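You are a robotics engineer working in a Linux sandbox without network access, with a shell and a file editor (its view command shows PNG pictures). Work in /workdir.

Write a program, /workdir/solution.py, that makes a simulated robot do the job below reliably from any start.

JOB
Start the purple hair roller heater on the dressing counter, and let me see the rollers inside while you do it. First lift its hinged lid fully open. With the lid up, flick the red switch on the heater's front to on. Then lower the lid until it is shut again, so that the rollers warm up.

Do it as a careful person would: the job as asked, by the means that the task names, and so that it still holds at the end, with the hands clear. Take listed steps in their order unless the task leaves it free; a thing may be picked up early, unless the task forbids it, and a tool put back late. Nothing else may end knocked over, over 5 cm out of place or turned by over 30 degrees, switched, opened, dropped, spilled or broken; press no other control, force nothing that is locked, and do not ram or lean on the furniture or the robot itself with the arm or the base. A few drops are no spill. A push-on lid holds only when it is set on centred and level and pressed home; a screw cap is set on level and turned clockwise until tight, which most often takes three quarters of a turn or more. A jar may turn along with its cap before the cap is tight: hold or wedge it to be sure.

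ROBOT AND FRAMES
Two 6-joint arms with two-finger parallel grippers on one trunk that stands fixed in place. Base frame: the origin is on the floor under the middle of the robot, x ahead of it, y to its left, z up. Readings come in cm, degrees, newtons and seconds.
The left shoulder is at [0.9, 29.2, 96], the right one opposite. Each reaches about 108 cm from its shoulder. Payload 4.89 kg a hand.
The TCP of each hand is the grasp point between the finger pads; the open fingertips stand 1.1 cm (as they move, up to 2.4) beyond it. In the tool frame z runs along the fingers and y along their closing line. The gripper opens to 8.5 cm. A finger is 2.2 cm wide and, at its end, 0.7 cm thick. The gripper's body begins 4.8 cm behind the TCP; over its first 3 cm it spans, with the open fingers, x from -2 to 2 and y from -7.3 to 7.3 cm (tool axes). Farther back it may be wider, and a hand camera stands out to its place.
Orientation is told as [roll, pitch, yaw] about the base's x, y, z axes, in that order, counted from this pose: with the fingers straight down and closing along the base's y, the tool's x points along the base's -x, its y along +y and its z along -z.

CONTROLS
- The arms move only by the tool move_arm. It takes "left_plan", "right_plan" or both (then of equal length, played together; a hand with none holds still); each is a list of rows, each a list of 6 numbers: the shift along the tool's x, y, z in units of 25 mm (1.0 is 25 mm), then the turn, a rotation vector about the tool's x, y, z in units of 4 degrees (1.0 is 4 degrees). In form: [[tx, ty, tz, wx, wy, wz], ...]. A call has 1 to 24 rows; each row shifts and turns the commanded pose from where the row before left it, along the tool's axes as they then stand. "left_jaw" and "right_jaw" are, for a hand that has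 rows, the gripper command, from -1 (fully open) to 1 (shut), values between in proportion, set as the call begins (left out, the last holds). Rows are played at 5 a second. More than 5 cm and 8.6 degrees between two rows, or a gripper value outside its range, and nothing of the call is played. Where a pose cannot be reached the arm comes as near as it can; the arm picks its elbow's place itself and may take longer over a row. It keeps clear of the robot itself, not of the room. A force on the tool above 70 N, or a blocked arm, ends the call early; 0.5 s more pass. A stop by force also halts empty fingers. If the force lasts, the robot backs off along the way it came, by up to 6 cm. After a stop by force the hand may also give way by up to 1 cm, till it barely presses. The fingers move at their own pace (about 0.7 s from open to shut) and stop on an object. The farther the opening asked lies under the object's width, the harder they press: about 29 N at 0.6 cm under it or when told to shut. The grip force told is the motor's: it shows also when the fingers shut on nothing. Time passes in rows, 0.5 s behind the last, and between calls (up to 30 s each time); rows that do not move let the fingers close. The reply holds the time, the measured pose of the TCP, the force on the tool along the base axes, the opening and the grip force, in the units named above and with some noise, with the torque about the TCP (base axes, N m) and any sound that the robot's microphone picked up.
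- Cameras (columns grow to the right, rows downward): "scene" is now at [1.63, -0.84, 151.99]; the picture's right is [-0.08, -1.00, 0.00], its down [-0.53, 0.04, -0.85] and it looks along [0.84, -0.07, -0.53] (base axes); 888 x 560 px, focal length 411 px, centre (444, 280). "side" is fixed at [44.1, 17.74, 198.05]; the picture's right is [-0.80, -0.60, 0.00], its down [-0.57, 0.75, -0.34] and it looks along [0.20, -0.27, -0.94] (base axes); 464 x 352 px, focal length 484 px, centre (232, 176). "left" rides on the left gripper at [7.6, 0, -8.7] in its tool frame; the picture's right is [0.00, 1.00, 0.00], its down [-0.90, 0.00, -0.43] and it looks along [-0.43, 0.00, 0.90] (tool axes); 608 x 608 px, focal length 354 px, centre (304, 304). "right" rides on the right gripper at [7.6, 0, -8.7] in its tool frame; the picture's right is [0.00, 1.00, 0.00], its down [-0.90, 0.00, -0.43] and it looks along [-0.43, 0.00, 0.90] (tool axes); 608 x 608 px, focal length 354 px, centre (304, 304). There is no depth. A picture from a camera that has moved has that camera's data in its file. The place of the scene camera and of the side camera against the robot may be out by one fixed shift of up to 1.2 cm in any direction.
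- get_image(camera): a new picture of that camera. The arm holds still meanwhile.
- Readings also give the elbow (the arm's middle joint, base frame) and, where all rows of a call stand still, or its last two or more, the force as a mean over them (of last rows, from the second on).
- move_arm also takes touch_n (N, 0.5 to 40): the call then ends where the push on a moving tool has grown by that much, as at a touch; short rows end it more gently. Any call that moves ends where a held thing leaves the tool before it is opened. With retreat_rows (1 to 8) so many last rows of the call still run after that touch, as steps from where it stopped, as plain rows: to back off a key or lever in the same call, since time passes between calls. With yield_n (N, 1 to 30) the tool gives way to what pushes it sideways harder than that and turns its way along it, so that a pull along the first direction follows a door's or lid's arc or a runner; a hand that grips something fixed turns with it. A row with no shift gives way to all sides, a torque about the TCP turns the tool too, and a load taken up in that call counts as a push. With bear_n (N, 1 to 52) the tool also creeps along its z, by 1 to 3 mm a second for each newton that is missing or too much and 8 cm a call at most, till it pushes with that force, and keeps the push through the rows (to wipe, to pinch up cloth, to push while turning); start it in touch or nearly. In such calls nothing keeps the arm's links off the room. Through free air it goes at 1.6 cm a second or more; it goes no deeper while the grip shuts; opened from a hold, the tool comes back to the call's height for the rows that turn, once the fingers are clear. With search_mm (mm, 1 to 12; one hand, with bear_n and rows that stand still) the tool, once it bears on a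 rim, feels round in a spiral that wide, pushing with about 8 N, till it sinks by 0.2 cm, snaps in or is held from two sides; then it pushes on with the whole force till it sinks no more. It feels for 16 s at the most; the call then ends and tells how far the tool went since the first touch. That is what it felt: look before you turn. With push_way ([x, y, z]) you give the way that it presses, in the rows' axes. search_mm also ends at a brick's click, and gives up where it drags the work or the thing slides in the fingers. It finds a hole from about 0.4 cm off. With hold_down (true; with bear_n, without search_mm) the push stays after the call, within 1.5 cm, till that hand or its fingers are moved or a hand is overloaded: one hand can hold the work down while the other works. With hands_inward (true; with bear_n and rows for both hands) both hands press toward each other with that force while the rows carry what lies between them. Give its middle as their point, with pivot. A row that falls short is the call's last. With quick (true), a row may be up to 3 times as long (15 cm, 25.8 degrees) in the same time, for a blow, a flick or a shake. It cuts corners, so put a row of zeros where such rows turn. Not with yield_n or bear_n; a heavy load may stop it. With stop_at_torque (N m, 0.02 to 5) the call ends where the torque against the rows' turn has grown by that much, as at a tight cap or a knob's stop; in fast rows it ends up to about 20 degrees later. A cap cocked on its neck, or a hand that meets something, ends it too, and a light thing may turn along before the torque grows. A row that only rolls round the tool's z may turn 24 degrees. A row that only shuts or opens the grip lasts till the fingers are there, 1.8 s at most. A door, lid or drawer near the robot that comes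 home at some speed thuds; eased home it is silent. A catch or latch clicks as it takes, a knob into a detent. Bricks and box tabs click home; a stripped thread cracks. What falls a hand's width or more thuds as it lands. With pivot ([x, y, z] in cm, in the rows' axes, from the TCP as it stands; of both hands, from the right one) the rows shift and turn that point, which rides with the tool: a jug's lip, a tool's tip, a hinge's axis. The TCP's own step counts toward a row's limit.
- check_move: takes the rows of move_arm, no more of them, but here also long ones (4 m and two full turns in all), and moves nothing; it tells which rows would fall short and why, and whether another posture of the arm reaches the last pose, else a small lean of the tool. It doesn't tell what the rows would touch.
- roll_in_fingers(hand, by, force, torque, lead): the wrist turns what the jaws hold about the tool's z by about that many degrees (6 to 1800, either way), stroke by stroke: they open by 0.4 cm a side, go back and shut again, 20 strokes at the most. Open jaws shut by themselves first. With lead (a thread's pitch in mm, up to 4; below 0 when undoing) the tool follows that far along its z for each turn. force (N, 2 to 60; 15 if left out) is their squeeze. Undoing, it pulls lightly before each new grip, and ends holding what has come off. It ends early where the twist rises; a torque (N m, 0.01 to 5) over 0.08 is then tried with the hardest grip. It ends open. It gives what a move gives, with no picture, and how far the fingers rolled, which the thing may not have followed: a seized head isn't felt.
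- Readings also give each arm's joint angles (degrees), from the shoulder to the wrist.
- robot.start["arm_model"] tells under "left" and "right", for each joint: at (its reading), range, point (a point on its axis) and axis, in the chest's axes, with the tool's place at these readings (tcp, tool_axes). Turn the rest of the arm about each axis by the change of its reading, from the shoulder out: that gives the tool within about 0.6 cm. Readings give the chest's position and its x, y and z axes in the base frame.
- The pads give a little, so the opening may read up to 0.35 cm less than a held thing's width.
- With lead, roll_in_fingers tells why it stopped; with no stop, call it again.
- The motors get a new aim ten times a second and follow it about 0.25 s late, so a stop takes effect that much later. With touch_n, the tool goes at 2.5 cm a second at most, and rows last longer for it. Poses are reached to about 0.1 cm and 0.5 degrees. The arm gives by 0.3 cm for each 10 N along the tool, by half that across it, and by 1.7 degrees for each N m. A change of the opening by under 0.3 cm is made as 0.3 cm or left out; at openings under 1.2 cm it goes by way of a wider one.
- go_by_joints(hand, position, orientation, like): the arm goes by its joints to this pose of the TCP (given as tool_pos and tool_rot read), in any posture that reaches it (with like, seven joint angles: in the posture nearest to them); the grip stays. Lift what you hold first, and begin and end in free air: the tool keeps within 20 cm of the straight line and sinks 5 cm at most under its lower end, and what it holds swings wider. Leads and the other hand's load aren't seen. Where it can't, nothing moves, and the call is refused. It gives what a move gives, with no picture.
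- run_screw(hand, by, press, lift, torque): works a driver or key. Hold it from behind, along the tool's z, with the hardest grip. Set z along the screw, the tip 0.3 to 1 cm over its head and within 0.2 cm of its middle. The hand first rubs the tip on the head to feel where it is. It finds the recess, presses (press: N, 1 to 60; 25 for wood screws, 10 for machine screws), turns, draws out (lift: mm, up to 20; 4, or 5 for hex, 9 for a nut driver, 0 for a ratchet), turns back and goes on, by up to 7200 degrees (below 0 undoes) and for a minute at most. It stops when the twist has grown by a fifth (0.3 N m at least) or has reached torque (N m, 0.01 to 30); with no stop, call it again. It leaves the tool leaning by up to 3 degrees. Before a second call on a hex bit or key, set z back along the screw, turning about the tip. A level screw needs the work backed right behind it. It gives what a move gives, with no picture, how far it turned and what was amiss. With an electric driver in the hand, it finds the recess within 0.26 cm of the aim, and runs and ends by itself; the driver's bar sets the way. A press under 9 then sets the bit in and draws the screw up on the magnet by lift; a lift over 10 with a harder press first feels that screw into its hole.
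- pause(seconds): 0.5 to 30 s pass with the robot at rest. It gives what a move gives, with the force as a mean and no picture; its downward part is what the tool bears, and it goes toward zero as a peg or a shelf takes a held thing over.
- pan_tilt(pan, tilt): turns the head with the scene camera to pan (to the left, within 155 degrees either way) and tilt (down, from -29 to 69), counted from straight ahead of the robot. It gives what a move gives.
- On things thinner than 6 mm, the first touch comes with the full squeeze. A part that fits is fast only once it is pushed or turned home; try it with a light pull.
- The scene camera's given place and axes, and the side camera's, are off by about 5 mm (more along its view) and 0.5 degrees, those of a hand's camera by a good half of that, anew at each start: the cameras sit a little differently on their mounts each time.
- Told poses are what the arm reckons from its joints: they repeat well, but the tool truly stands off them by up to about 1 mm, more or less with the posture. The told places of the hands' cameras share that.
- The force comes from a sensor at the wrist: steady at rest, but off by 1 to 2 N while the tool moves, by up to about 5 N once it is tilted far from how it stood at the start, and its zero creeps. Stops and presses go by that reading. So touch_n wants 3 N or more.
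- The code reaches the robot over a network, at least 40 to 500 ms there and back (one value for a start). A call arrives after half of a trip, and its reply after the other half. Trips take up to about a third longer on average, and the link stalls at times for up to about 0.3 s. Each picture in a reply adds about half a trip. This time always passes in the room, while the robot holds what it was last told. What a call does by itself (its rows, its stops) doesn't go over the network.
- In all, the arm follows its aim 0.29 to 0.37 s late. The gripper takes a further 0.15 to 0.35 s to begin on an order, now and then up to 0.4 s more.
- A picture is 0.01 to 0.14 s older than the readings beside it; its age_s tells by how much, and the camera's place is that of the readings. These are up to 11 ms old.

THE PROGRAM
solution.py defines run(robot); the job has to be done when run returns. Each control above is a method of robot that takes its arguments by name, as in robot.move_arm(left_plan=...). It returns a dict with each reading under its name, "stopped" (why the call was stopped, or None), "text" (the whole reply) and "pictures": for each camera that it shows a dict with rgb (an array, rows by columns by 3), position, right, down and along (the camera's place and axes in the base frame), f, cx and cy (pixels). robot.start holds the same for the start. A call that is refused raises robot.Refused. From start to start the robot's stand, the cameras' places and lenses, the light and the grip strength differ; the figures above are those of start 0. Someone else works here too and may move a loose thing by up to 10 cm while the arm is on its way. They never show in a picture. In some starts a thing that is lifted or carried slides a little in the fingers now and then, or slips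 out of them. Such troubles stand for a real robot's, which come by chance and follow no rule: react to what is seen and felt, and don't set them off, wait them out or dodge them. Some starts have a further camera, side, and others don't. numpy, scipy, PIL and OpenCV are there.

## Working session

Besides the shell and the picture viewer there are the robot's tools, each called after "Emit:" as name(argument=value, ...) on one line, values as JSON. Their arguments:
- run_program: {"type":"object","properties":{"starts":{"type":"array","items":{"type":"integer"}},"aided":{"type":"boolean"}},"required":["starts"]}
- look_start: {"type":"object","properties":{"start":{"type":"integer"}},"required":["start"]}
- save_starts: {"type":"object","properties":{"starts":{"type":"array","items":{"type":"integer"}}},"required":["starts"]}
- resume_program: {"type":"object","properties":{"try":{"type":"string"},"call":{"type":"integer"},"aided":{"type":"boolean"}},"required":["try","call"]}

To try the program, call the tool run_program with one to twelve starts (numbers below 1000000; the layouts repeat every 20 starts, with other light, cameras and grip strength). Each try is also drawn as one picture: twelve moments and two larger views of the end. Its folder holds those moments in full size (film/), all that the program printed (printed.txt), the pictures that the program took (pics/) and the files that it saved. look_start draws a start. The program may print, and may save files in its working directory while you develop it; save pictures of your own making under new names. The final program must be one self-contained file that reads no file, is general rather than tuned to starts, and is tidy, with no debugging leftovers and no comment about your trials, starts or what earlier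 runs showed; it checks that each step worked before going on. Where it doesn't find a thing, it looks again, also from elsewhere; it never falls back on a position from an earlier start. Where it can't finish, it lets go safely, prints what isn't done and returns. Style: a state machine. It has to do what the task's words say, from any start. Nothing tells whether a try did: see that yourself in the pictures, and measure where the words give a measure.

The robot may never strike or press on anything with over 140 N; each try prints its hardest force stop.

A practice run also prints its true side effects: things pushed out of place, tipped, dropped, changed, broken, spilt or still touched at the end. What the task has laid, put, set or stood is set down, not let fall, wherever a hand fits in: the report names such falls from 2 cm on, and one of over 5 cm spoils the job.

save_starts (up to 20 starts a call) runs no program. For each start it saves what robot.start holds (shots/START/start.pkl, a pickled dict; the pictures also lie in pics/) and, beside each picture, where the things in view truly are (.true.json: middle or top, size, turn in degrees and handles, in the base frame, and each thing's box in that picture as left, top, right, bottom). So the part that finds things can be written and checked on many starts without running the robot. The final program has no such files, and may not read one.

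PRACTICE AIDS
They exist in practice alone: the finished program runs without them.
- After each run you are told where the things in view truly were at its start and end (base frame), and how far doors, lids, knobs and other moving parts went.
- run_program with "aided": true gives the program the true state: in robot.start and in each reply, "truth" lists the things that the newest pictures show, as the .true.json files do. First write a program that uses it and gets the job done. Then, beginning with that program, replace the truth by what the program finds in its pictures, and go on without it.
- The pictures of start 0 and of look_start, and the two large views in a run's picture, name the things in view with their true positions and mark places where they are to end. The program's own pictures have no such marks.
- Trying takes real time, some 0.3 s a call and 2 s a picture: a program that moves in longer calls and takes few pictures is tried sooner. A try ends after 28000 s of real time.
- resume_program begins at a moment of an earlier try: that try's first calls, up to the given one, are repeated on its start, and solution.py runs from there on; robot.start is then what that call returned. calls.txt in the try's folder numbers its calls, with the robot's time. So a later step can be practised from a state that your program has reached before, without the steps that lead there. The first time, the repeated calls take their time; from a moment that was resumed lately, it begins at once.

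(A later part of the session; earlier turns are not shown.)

```bash
cd /workdir && cmp solution.py work/main.py && echo same; wc -l solution.py; ls runs | tail -30; cat solution.py
```

```text
same
632 solution.py
016_start41
017_start43
017_start44
018_start45
021_start100
021_start101
021_start102
021_start103
021_start104
021_start105
021_start106
021_start107
021_start108
021_start109
021_start110
021_start111
022_start108
023_start108
024_start10121
024_start11222
024_start1212
024_start12323
024_start2313
024_start3414
024_start4515
024_start5616
024_start6717
024_start7818
024_start8919
024_start9020
"""Starts the hair roller heater: lid fully open, red switch on, lid shut again.

Lengths are in cm, angles in degrees, forces in N. The heater's own frame has its origin in
the middle of the hinge, x toward its back, y to the left and z up. A heater pose is the
array [x, y, z, yaw, lid angle] in the base frame.
"""
from collections import Counter
from itertools import product

import cv2
import numpy as np
from scipy.ndimage import gaussian_filter1d
from scipy.optimize import least_squares
from scipy.spatial.transform import Rotation

YAW, LID = 3, 4                             # their places in a heater pose

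# The heater's shape, as boxes: (part of the lid?, low corner, high corner) with the lid shut.
BODY = (False, (-17.0, -11.85, -11.7), (-0.1, 11.85, -5.3))
BACK_WALL = (False, (-1.2, -11.3, -5.3), (-0.2, 11.3, -0.45))
LID_TOP = (True, (-17.1, -12.0, -0.25), (-0.1, 12.0, 0.05))
LID_FRONT = (True, (-17.1, -12.0, -5.05), (-16.8, 12.0, 0.05))
LID_LEFT = (True, (-17.1, 11.7, -5.05), (-0.1, 12.0, 0.05))
LID_RIGHT = (True, (-17.1, -12.0, -5.05), (-0.1, -11.7, 0.05))
LID_TAB = (True, (-18.75, -2.0, -4.6), (-17.1, 2.0, -4.0))
BOXES = [BODY, BACK_WALL, LID_TOP, LID_FRONT, LID_LEFT, LID_RIGHT, LID_TAB]
TAB = np.array([-18.25, 0.0, -4.3])         # where the pads pinch the tab
TAB_WIDTH = 4.0
ROCKER = np.array([-17.1, -7.5, -8.8])      # the switch's pivot
ROCKER_FACE = 0.8                           # how far it stands out
ROCKER_WIDTH = 1.4
ROCKER_THROW = 22.0                         # a little short of its whole way from off to on
LAMP = np.array([-17.15, -4.5, -8.2])       # glows while the heater is on
LID_OPEN, LID_SHUT = 100.0, 0.0
LID_TOLERANCE = 2.0

# The hand, in the tool frame.
JAW_OPEN = 8.5
PAD = np.array([-0.15, 0.0, 1.87])          # the spot of the pads that holds the tab
FINGER_TIP = np.array([1.1, 0.0, 2.4])      # upper corner of the nearly shut fingers' ends

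# Places of the TCP to look from, in the heater's frame.
SURVEY_PLACES = [(-32.6, 0, 24.8), (-40, 0, 30), (-38, 0, 16), (-36, 9, 27), (-36, -9, 27)]
FRONT_PLACE = (-28.3, 0, 4.7)
LOOK_PITCH = 40.0
HEAD_SWEEP = [(0, 35), (30, 35), (-30, 35), (0, 15), (0, 55), (65, 35), (-65, 35)]

MAX_VISITS = 20                             # of any one state


# ---------------------------------------------------------------------------- geometry

def turn(axis, degrees):
    return Rotation.from_euler(axis, degrees, degrees=True).as_matrix()


def unit(vector):
    return vector / np.linalg.norm(vector, axis=-1, keepdims=True)


def part_axes(pose, on_lid):
    body = turn("z", pose[YAW])
    return body @ turn("y", pose[LID]) if on_lid else body


def place(pose, points, on_lid=False):
    """Points of the heater's frame in the base frame."""
    return np.asarray(points, float) @ part_axes(pose, on_lid).T + pose[:3]


def with_lid(pose, angle):
    return np.append(pose[:LID], angle)


def hand_axes(pitch, yaw):
    """Tool axes for fingers that point along yaw and down by pitch, with the camera on top."""
    level = np.array([[0.0, 0.0, 1.0], [0.0, -1.0, 0.0], [1.0, 0.0, 0.0]])
    return turn("z", yaw) @ turn("y", pitch) @ level


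# ---------------------------------------------------------------------------- vision

class View:
    """A picture in balanced colours, with its camera."""

    def __init__(self, picture):
        self.axes = np.array([picture["right"], picture["down"], picture["along"]], float)
        self.origin = np.array(picture["position"], float)
        self.f = picture["f"]
        self.centre = np.array([picture["cx"], picture["cy"]]) - 0.5
        rgb = cv2.GaussianBlur(np.asarray(picture["rgb"], np.float32), (0, 0), 0.7)
        grey = rgb.mean(2)
        pale = (grey > np.percentile(grey, 60)) & (rgb.max(2) < 250) & (rgb.min(2) > 0.6 * rgb.max(2))
        self.rgb = rgb / (np.median(rgb[pale], 0) if pale.any() else 255)
        r, g, b = np.moveaxis(np.log(self.rgb + 0.04), 2, 0)
        lit = self.rgb.max(2) > 0.1
        self.purple = ((np.minimum(r - g, b - g) > 0.07) & (r - b < 0.45) & lit).astype(np.float32)
        self.red = ((np.minimum(r - g, r - b) > 0.6) & lit).astype(np.float32)
        self.green = np.ascontiguousarray(self.rgb[..., 1])

    def to_camera(self, points):
        return (points - self.origin) @ self.axes.T

    def to_pixels(self, seen):
        return self.centre + self.f * seen[..., :2] / np.maximum(seen[..., 2:], 0.1)

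    def project(self, points):
        return self.to_pixels(self.to_camera(points))

    def ray(self, pixel):
        return np.append((pixel - self.centre) / self.f, 1.0) @ self.axes

    def shows(self, points):
        pixels, size = self.project(points), np.array(self.green.shape[::-1])
        return ((pixels > 4) & (pixels < size - 5)).all(-1) & (self.to_camera(points)[..., 2] > 3)

    def around(self, layer, point, radius):
        """The values of a layer within a radius (cm) of a point."""
        rows, columns = np.indices(layer.shape)
        u, v = self.project(point)
        reach = max(self.f * radius / self.to_camera(point)[2], 1.0)
        return layer[np.hypot(columns - u, rows - v) <= reach]


def profiles(layer, pixels, normals, steps):
    """A layer sampled along the normal through each pixel."""
    at = (pixels[:, None] + steps[None, :, None] * normals[:, None]).astype(np.float32)
    return cv2.remap(layer, at[..., 0], at[..., 1], cv2.INTER_LINEAR, borderMode=cv2.BORDER_REPLICATE)


def steepest_rise(samples, steps, near, within):
    """Where each profile brightens most, to a fraction of a pixel, and how steeply."""
    slope = np.gradient(samples, axis=1)
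    allowed = abs(steps[None] - near[:, None]) <= within
    at = np.clip(np.where(allowed, slope, -1).argmax(1), 1, len(steps) - 2)
    before, peak, after = (slope[np.arange(len(at)), at + k] for k in (-1, 0, 1))
    shift = 0.5 * (before - after) / np.minimum(before - 2 * peak + after, -1e-6)
    return steps[at] + np.clip(shift, -0.5, 0.5), peak


def outline(view, pose, boxes):
    """The boxes' outline from this view: points in the heater's frame, which of them lie on the
    lid, and the outward normals in the picture."""
    found = []
    for on_lid, low, high in boxes:
        low, high, axes = np.array(low), np.array(high), part_axes(pose, on_lid)
        eye = (view.origin - pose[:3]) @ axes
        for along, upper_i, upper_j in product(range(3), (False, True), (False, True)):
            i, j = (along + 1) % 3, (along + 2) % 3
            count = int((high[along] - low[along] - 0.8) / 0.5)
            faces_i = eye[i] > high[i] if upper_i else eye[i] < low[i]
            faces_j = eye[j] > high[j] if upper_j else eye[j] < low[j]
            if count < 1 or faces_i == faces_j:
                continue
            edge = np.empty((count, 3))
            edge[:, along] = np.linspace(low[along] + 0.6, high[along] - 0.6, count)
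            edge[:, i] = high[i] if upper_i else low[i]
            edge[:, j] = high[j] if upper_j else low[j]
            outward = unit(np.cross(edge[0] - eye, np.eye(3)[along]))
            outward = axes @ outward * np.sign(outward @ (edge[0] - (low + high) / 2))
            found.append((edge, np.full(count, on_lid), np.tile(outward, (count, 1))))
    points, on_lid, outward = (np.concatenate(column) for column in zip(*found))
    world = place_mixed(pose, points, on_lid)
    free = view.shows(world)
    for box_on_lid, low, high in boxes:
        axes = part_axes(pose, box_on_lid)
        eye = (view.origin - pose[:3]) @ axes
        rays = (world + 0.06 * outward - view.origin) @ axes + 1e-9
        to_low, to_high = (low - eye) / rays, (high - eye) / rays
        free &= np.minimum(to_low, to_high).max(1) > np.maximum(to_low, to_high).min(1)
    return points[free], on_lid[free], unit(outward[free] @ view.axes[:2].T)


def place_mixed(pose, points, on_lid):
    return np.where(on_lid[:, None], place(pose, points, True), place(pose, points))


def purple_edges(view, pixels, normals, reach):
    """Where the purple ends along each normal, and whether such an edge is there at all."""
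    steps = np.arange(-reach - 5.0, reach + 6)
    purple = profiles(view.purple, pixels, normals, steps)
    green = profiles(view.green, pixels, normals, steps)
    fall = -5 * gaussian_filter1d(purple, 2, axis=1, order=1) * (1 - 0.4 * abs(steps) / reach)
    fall[:, abs(steps) > reach] = 0
    rows, at = np.arange(len(pixels)), np.clip(fall.argmax(1), 5, len(steps) - 6)
    offset, slope = steepest_rise(green, steps, steps[at], 2)
    clear = (fall[rows, at] > 0.45) & (slope > 0.025) & (green[rows, at + 4] > green[rows, at - 3] + 0.06)
    return pixels + normals * offset[:, None], clear


def tempered(misses, scale):
    """Misses shrunk so that those far beyond a scale hardly pull on a fit."""
    return scale * np.sign(misses) * np.sqrt(np.log1p((misses / scale) ** 2))


def fit_boxes(view, guess, spread, boxes):
    """Refines a pose, known to within a spread, on the purple edges. Gives it with the share of
    the outline that fits, leaving out what the black gripper hides."""
    pose = guess
    for reach in (24, 12, 6, 4):
        points, on_lid, normals = outline(view, pose, boxes)
        if len(points) < 40:
            return guess, 0.0
        pixels = view.project(place_mixed(pose, points, on_lid))
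        edges, clear = purple_edges(view, pixels, normals, reach)

        def misses(trial):
            return ((view.project(place_mixed(trial, points, on_lid)) - edges) * normals).sum(1)[clear]

        pose = least_squares(lambda trial: np.append(tempered(misses(trial), reach / 5),
                                                     (trial - guess) / spread), pose).x
    hidden = (profiles(view.green, pixels, normals, np.array([4.0]))[:, 0] < 0.2) & ~clear
    return pose, np.sum(abs(misses(pose)) < 1.5) / max(np.sum(~hidden), 40)


def fit_outline(view, guess, spread=(5.0, 5.0, 5.0, 10.0, 20.0)):
    """The best fit near a guess. Seen nearly edge-on, the lid's top may mirror the room and not
    look purple, so the heater is then also tried without it."""
    edge_on = abs(unit(view.origin - guess[:3]) @ part_axes(guess, True)[:, 2]) < 0.25
    shapes = [BOXES, [BODY, LID_FRONT, LID_TAB]] if edge_on else [BOXES]
    fits = [fit_boxes(view, guess, spread, boxes) for boxes in shapes]
    return max(fits, key=lambda fit: fit[1] - 0.02 * np.linalg.norm((fit[0] - guess) / spread))


def purple_blobs(view):
    """The largest purple patches, with their holes filled."""
    mask = cv2.morphologyEx(view.purple, cv2.MORPH_OPEN, np.ones((3, 3)))
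    mask = cv2.morphologyEx(mask, cv2.MORPH_CLOSE, np.ones((9, 9))).astype(np.uint8)
    contours = cv2.findContours(mask, cv2.RETR_EXTERNAL, cv2.CHAIN_APPROX_SIMPLE)[0]
    largest = sorted(contours, key=cv2.contourArea, reverse=True)[:3]
    return [cv2.fillPoly(np.zeros_like(mask), [c], 1) for c in largest if cv2.contourArea(c) > 600]


def silhouette(view, pose):
    mask = np.zeros(view.green.shape, np.uint8)
    for on_lid, low, high in BOXES:
        corners = view.project(place(pose, list(product(*zip(low, high))), on_lid))
        cv2.fillConvexPoly(mask, cv2.convexHull(np.round(corners).astype(np.int32)), 1)
    return mask


def area_and_middle(mask):
    moments = cv2.moments(mask, True)
    area = max(moments["m00"], 1.0)
    return area, np.array([moments["m10"], moments["m01"]]) / area


def lay_over(view, blob, yaw, lid):
    """Moves a heater of this yaw and lid angle, from far off, until it covers a blob. Gives its
    pose and the overlap."""
    area, middle = area_and_middle(blob)
    pose = np.array([0.0, 0.0, 0.0, yaw, lid])
    centre = np.mean([place(pose, (low, high), on_lid) for on_lid, low, high in BOXES], axis=(0, 1))
    aim, depth = middle, view.f * 40 / np.sqrt(area)
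    for _ in range(6):
        pose[:3] = view.origin + depth * view.ray(aim) - centre
        drawn = silhouette(view, pose)
        drawn_area, drawn_middle = area_and_middle(drawn)
        aim = aim + middle - drawn_middle
        depth *= np.clip((drawn_area / area) ** 0.4, 0.7, 1.4)
    return pose, np.count_nonzero(drawn & blob) / np.count_nonzero(drawn | blob)


def explains(view, blob, pose):
    """Whether this is a pose that the heater can have, and it accounts for all of a blob's purple."""
    if not LID_SHUT - 4 < pose[LID] < LID_OPEN + 4:
        return False
    covered = cv2.dilate(silhouette(view, pose), np.ones((7, 7)))
    return covered[blob * view.purple > 0].mean() > 0.98


def shows_switch(view, pose):
    face = place(pose, ROCKER - [ROCKER_FACE, 0, 0])
    return bool(view.shows(face)) and view.around(view.red, face, 1.2).mean() > 0.1


def lamp_glows(view, pose):
    lamp = place(pose, LAMP)
    return bool(view.shows(lamp)) and view.around(view.green, lamp, 0.4).max() > 0.75


def search(view):
    """The pose of the heater, wherever it is in the picture and however its lid stands, or None."""
    for blob in purple_blobs(view):
        guesses = [lay_over(view, blob, yaw, lid) for yaw in range(-45, 46, 15) for lid in range(0, 101, 10)]
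        guesses.sort(key=lambda guess: -guess[1])
        fits = [fit_outline(view, fit_outline(view, guess)[0]) for guess, _ in guesses[:6]]
        for pose, share in sorted(fits, key=lambda fit: -fit[1]):
            if share > 0.55 and explains(view, blob, pose) and shows_switch(view, pose):
                return pose
    return None


def finger_edges(width):
    """Edges of the open fingers' ends in the tool frame: points, directions and outward ways."""
    found = []
    for side in (-1, 1):
        y = side * width / 2
        for start, end, outward, count in (
                ((0.7, y, 1.09), (-0.6, y, 1.09), (0, -side, 1), 12),
                ((-1.06, y, 0.2), (-1.06, y, -2.0), (-1, -side, 0), 16),
                ((1.1, y + side * 0.2, 0.77), (1.1, y + side * 0.55, 0.77), (1, 0, 1), 8)):
            found.append((np.linspace(start, end, count), np.tile(np.subtract(end, start), (count, 1)),
                          np.tile(outward, (count, 1))))
    return (np.concatenate(column) for column in zip(*found))


def camera_shift(view, tcp, tool_axes, width):
    """How far the hand's camera stands off its told place, in its own axes, as the open fingers
    in its picture show it. Gives that with the share of their edges that fits."""
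    points, directions, outward = finger_edges(width)
    seen, ahead, beside = (view.to_camera(p @ tool_axes.T + tcp)
                           for p in (points, points + 0.01 * directions, points + 0.01 * outward))
    tangents = view.to_pixels(ahead) - view.to_pixels(seen)
    normals = unit(tangents[:, ::-1] * [1, -1])
    normals *= np.sign(((view.to_pixels(beside) - view.to_pixels(seen)) * normals).sum(1))[:, None]
    shift = np.zeros(3)
    for reach, layer, loss in ((25, np.log(view.green + 0.15), "soft_l1"),
                               (8, np.log(view.green + 0.15), "cauchy"), (3, view.green, "cauchy")):
        pixels, steps = view.to_pixels(seen - shift), np.arange(-reach - 3.0, reach + 4)
        offset, slope = steepest_rise(profiles(layer, pixels, normals, steps), steps, np.zeros(len(seen)), reach)
        edges = pixels + normals * offset[:, None]

        def misses(trial):
            return ((view.to_pixels(seen - trial) - edges) * normals).sum(1)[slope > 0.03]

        shift = least_squares(lambda trial: np.append(misses(trial), trial), shift,
                              loss=loss, f_scale=max(1, reach / 8)).x
    return shift, np.sum(abs(misses(shift)) < 1.5) / len(seen)


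# ---------------------------------------------------------------------------- the arm

def rows_through(poses):
    """Rows for move_arm that lead from the first pose through the others."""
    rows = []
    for (tcp, axes), (next_tcp, next_axes) in zip(poses, poses[1:]):
        rotation = Rotation.from_matrix(axes.T @ next_axes).as_rotvec(degrees=True)
        rows.append([*(axes.T @ (next_tcp - tcp) / 2.5).tolist(), *(rotation / 4).tolist()])
    return rows


class Arm:
    """One arm with its hand camera. Moves take poses (TCP, tool axes) in the base frame."""

    STILL = [0.0] * 6

    def __init__(self, robot, side):
        self.robot, self.side, self.reply = robot, side, robot.start
        self.home = self.tcp
        self.shift, self.shift_share = np.zeros(3), 0.0

    def reading(self, name):
        return np.array(self.reply[f"{self.side}_{name}"], float)

    @property
    def tcp(self):
        return self.reading("tool_pos")

    @property
    def axes(self):
        return turn("xyz", self.reading("tool_rot")) @ np.diag([-1.0, 1.0, -1.0])

    @property
    def force(self):
        return self.reading("contact_force")

    @property
    def width(self):
        return float(self.reading("grip_width"))

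    def play(self, rows, width=None, **options):
        """Plays rows; tells whether they ran to their end."""
        if width is not None:
            options[f"{self.side}_jaw"] = 1 - 2 * width / JAW_OPEN
        self.reply = self.robot.move_arm(**{f"{self.side}_plan": rows}, **options)
        return not self.reply["stopped"]

    def follow(self, poses, **options):
        """Goes from the first pose through the others and comes to rest for steady readings."""
        rows = rows_through(poses)
        return all(self.play(rows[first:first + 22] + [self.STILL] * 2, **options)
                   for first in range(0, len(rows), 22))

    def go(self, tcp, axes, step=3.0, touch_n=10, width=None):
        """Goes in a straight line, stopping at a touch; tells whether it got there."""
        start, start_axes = self.tcp, self.axes
        rotation = Rotation.from_matrix(start_axes.T @ axes).as_rotvec()
        count = int(max(np.linalg.norm(tcp - start) / step, np.degrees(np.linalg.norm(rotation)) / 7)) + 1
        poses = [(start + (tcp - start) * part, start_axes @ Rotation.from_rotvec(rotation * part).as_matrix())
                 for part in np.linspace(0, 1, count + 1)]
        untouched = self.follow(poses, touch_n=touch_n, width=width)
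        return np.linalg.norm(self.tcp - tcp) < (0.5 if untouched else 0.3)

    def back_off(self, distance, step=1.0):
        return self.go(self.tcp - distance * self.axes[:, 2], self.axes, step)

    def set_jaws(self, width):
        self.play([self.STILL] * 5, width)

    def roll_half_turn(self):
        """Brings the camera to the far side of the hand, the way round that the wrist allows."""
        way = 1 if self.reading("joint angles")[-1] * (1 if self.side == "left" else -1) > 0 else -1
        return self.play([[0, 0, 0, 0, 0, way * 22.5 / 4]] * 8)

    def look(self):
        """A view from the hand; with open fingers it also corrects the camera's place."""
        view = View(self.robot.get_image(camera=self.side)["pictures"][self.side])
        if self.width > JAW_OPEN - 0.2 and self.shift_share < 0.9:
            shift, share = camera_shift(view, self.tcp, self.axes, self.width)
            if share > max(self.shift_share, 0.6):
                self.shift, self.shift_share = shift, share
        view.origin += self.shift @ view.axes
        return view


# ---------------------------------------------------------------------------- the job

class Job:
    """The state machine. Each state is a method that returns the next one, or None at the end."""

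    def __init__(self, robot):
        self.robot = robot
        self.arms = {side: Arm(robot, side) for side in ("left", "right")}
        self.arm = None             # the one that does the work
        self.heater = None          # pose, as last seen
        self.hands_raised = False
        self.opened = False         # the lid was seen fully open
        self.on = False             # the lamp was seen to glow
        self.finished = False
        self.at_heater = False      # the fingers are on it or just in front of it
        self.free_force = None      # the force reading just before a grip

    def run(self):
        state, visits = self.find, Counter()
        while state:
            visits[state] += 1
            if visits[state] > MAX_VISITS:
                print(f"Giving up: too many attempts at '{state.__name__}'.")
                break
            try:
                state = state()
            except self.robot.Refused as refusal:
                print(f"Giving up: a move was refused ({refusal}).")
                break
        if not self.finished:
            self.let_go()
        self.report()

    # -- poses and checks

    @property
    def lid_goal(self):
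        return LID_SHUT if self.on and self.opened else LID_OPEN

    def lid_is(self, angle):
        return abs(self.heater[LID] - angle) < LID_TOLERANCE

    def holds(self, width):
        return abs(self.arm.width - width) < 0.4

    def looking_pose(self, where):
        return place(self.heater, where), hand_axes(LOOK_PITCH, self.heater[YAW])

    def tab_pose(self, angle, back=0.0, give=0.0):
        """The hand on the tab at this lid angle. The tab swivels between the pads as the lid turns."""
        axes = hand_axes(np.interp(angle, (LID_SHUT, LID_OPEN), (34, 45)), self.heater[YAW])
        return place(with_lid(self.heater, angle), TAB + give, True) - axes @ (PAD + [0, 0, back]), axes

    def switch_pose(self, out, up=-1.0, pitch=67.0, tilt=0.0):
        """The hand with its finger tips so far out from and above the rocker's pivot, and then
        tilted about it. Steep fingers down at its lower end have all its height between the pads."""
        axes = hand_axes(pitch + tilt, self.heater[YAW])
        return place(self.heater, ROCKER + turn("y", tilt) @ [-out, 0, up]) - axes @ FINGER_TIP, axes

    def track(self, with_switch=False):
        """Looks from close by and refines the heater's pose. Gives the view, or None where the
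        heater is not where it was."""
        view = self.arm.look()
        pose, share = fit_outline(view, self.heater, spread=(0.1, 0.1, 0.1, 0.3, 0.3))
        if (share > 0.3 and (abs(pose - self.heater) < (1.0, 1.0, 1.0, 3.0, 3.0)).all()
                and any(explains(view, blob, pose) for blob in purple_blobs(view)[:1])
                and (not with_switch or shows_switch(view, pose))):
            self.heater = pose
            return view
        print("The heater is not where it was; looking again.")
        return None

    def withdraw(self):
        if self.at_heater:
            self.arm.back_off(3, step=0.6)
            self.arm.back_off(5, step=2.5)
            self.at_heater = False

    def let_go(self):
        if self.at_heater:
            try:
                self.arm.set_jaws(min(self.arm.width + 2, JAW_OPEN))
                self.withdraw()
            except self.robot.Refused:
                print("The hand could not be drawn back.")

    def report(self):
        if self.finished:
            print("Done: the lid was opened, the heater switched on and the lid shut again.")
        elif self.heater is None:
            print("Not done: the heater was not found.")
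        else:
            steps = {"opening the lid fully": self.opened, "switching on": self.on, "shutting the lid": False}
            print("Not done: " + ", ".join(step for step, done in steps.items() if not done) + ".")

    # -- states

    def find(self):
        """Finds the heater with the head camera, turning the head until it shows."""
        for head in [None] + HEAD_SWEEP:
            if head:
                self.robot.pan_tilt(pan=head[0], tilt=head[1])
            pose = search(View(self.robot.get_image(camera="scene")["pictures"]["scene"]))
            if pose is not None:
                self.heater = pose
                return self.survey if self.arm else self.prepare
        print("The heater does not show from the head.")
        return None if self.hands_raised else self.raise_hands

    def raise_hands(self):
        """Lifts the hands out of the head's line of sight."""
        for arm in self.arms.values():
            arm.go(arm.tcp + [0, 0, 10], arm.axes)
        self.hands_raised = True
        return self.find

    def prepare(self):
        """Moves the farther hand aside and turns the nearer one's camera up."""
        work, idle = ("left", "right") if self.heater[1] > 0 else ("right", "left")
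        self.arm, other = self.arms[work], self.arms[idle]
        other.go(other.tcp + [0, 15 if idle == "left" else -15, 0], other.axes)
        return self.survey if self.arm.roll_half_turn() else None

    def survey(self):
        """Sees the whole heater from above its front and picks the next step from its lid."""
        self.withdraw()
        for where in SURVEY_PLACES:
            self.arm.go(*self.looking_pose(where), width=JAW_OPEN)
            pose = search(self.arm.look())
            if pose is not None:
                self.heater = pose
                self.opened |= self.lid_is(LID_OPEN)
                print(f"The lid stands at {pose[LID]:.1f} degrees.")
                return self.read_lamp if self.lid_is(self.lid_goal) else self.reach_tab
        self.arm.go(self.arm.home, self.arm.axes)
        return self.find

    def reach_tab(self):
        """Brings the open fingers to both sides of the tab, looking again on the way."""
        for back in (8, 3):
            if not (self.arm.go(*self.tab_pose(self.heater[LID], back), width=TAB_WIDTH + 2.5) and self.track()):
                return self.survey
        self.at_heater = True
        arrived = self.arm.go(*self.tab_pose(self.heater[LID]), step=0.3, touch_n=4)
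        return self.grip if arrived else self.survey

    def grip(self):
        self.free_force = self.arm.force
        self.arm.set_jaws(TAB_WIDTH - 0.5)
        return self.swing if self.holds(TAB_WIDTH) else self.release

    def swing(self):
        """Leads the lid round its hinge in short arcs that get slower toward the end. After each
        the hand gives way to what it feels across the arc, so that the heater is not dragged."""
        angle, goal, give, spoke = self.heater[LID], self.lid_goal, np.zeros(3), unit(TAB)
        while angle != goal:
            load = (self.arm.force - self.free_force) @ part_axes(with_lid(self.heater, angle), True)
            if not self.holds(TAB_WIDTH) or np.linalg.norm(load) > 20:
                print("The lid does not follow the hand; letting go.")
                break
            left = abs(goal - angle)
            next_angle = goal if left <= 2 else angle + np.sign(goal - angle) * min(8, left * 0.6)
            next_give = give + np.clip(0.015 * (spoke * (spoke @ load) + [0, load[1], 0]), -0.15, 0.15)
            count = 9 if next_angle == goal else 5
            arc = zip(np.linspace(angle, next_angle, count), np.linspace(give, next_give, count))
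            if not self.arm.follow([self.tab_pose(a, give=g) for a, g in arc]):
                break
            angle, give = next_angle, next_give
        self.heater[LID] = angle
        return self.release

    def release(self):
        self.arm.set_jaws(TAB_WIDTH + 2.5)
        return self.survey

    def read_lamp(self):
        """Looks at the heater's front, with the lid just seen fully open or shut."""
        shut = self.lid_is(LID_SHUT)
        self.arm.go(*self.looking_pose(FRONT_PLACE), width=JAW_OPEN)
        view = self.track(with_switch=True)
        if not view:
            return self.survey
        self.on = lamp_glows(view, self.heater)
        print(f"The lamp is {'on' if self.on else 'off'}.")
        if self.on:
            return self.leave if shut else self.survey
        return self.survey if shut else self.reach_switch

    def reach_switch(self):
        """Brings the finger tips to both sides of the rocker, looking again on the way."""
        arrived = self.arm.go(*self.switch_pose(4, 3, pitch=45), width=ROCKER_WIDTH + 1.6)
        if not (arrived and self.track(with_switch=True)):
            return self.survey
        self.at_heater = True
        arrived = (self.arm.go(*self.switch_pose(ROCKER_FACE + 0.8), step=0.8, touch_n=6)
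                   and self.arm.go(*self.switch_pose(0.1), step=0.15, touch_n=3))
        return self.flick if arrived else self.survey

    def flick(self):
        """Pinches the rocker and tips it over about its pivot. A push would shove the loose
        heater away before a stiff switch gave in."""
        self.arm.set_jaws(0.0)
        if self.holds(ROCKER_WIDTH):
            self.arm.follow([self.switch_pose(0.1, tilt=tilt) for tilt in np.linspace(0, ROCKER_THROW, 9)])
        self.arm.set_jaws(ROCKER_WIDTH + 1.6)
        self.withdraw()
        return self.read_lamp

    def leave(self):
        self.finished = True
        self.arm.go(*self.looking_pose(SURVEY_PLACES[0]))
        return None


def run(robot):
    Job(robot).run()
```

View /workdir/runs/024_start10121/film.png

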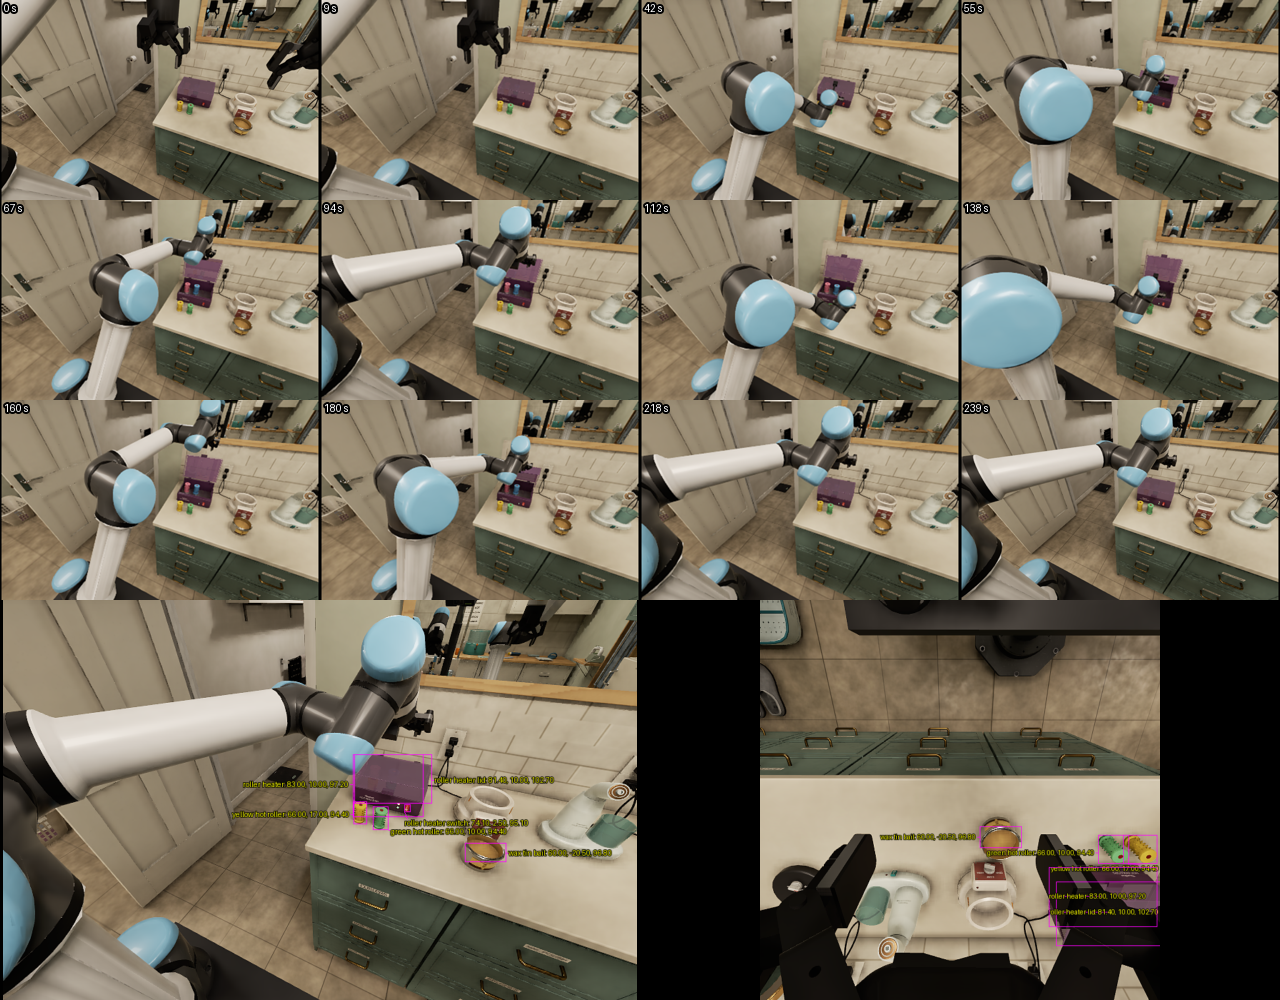

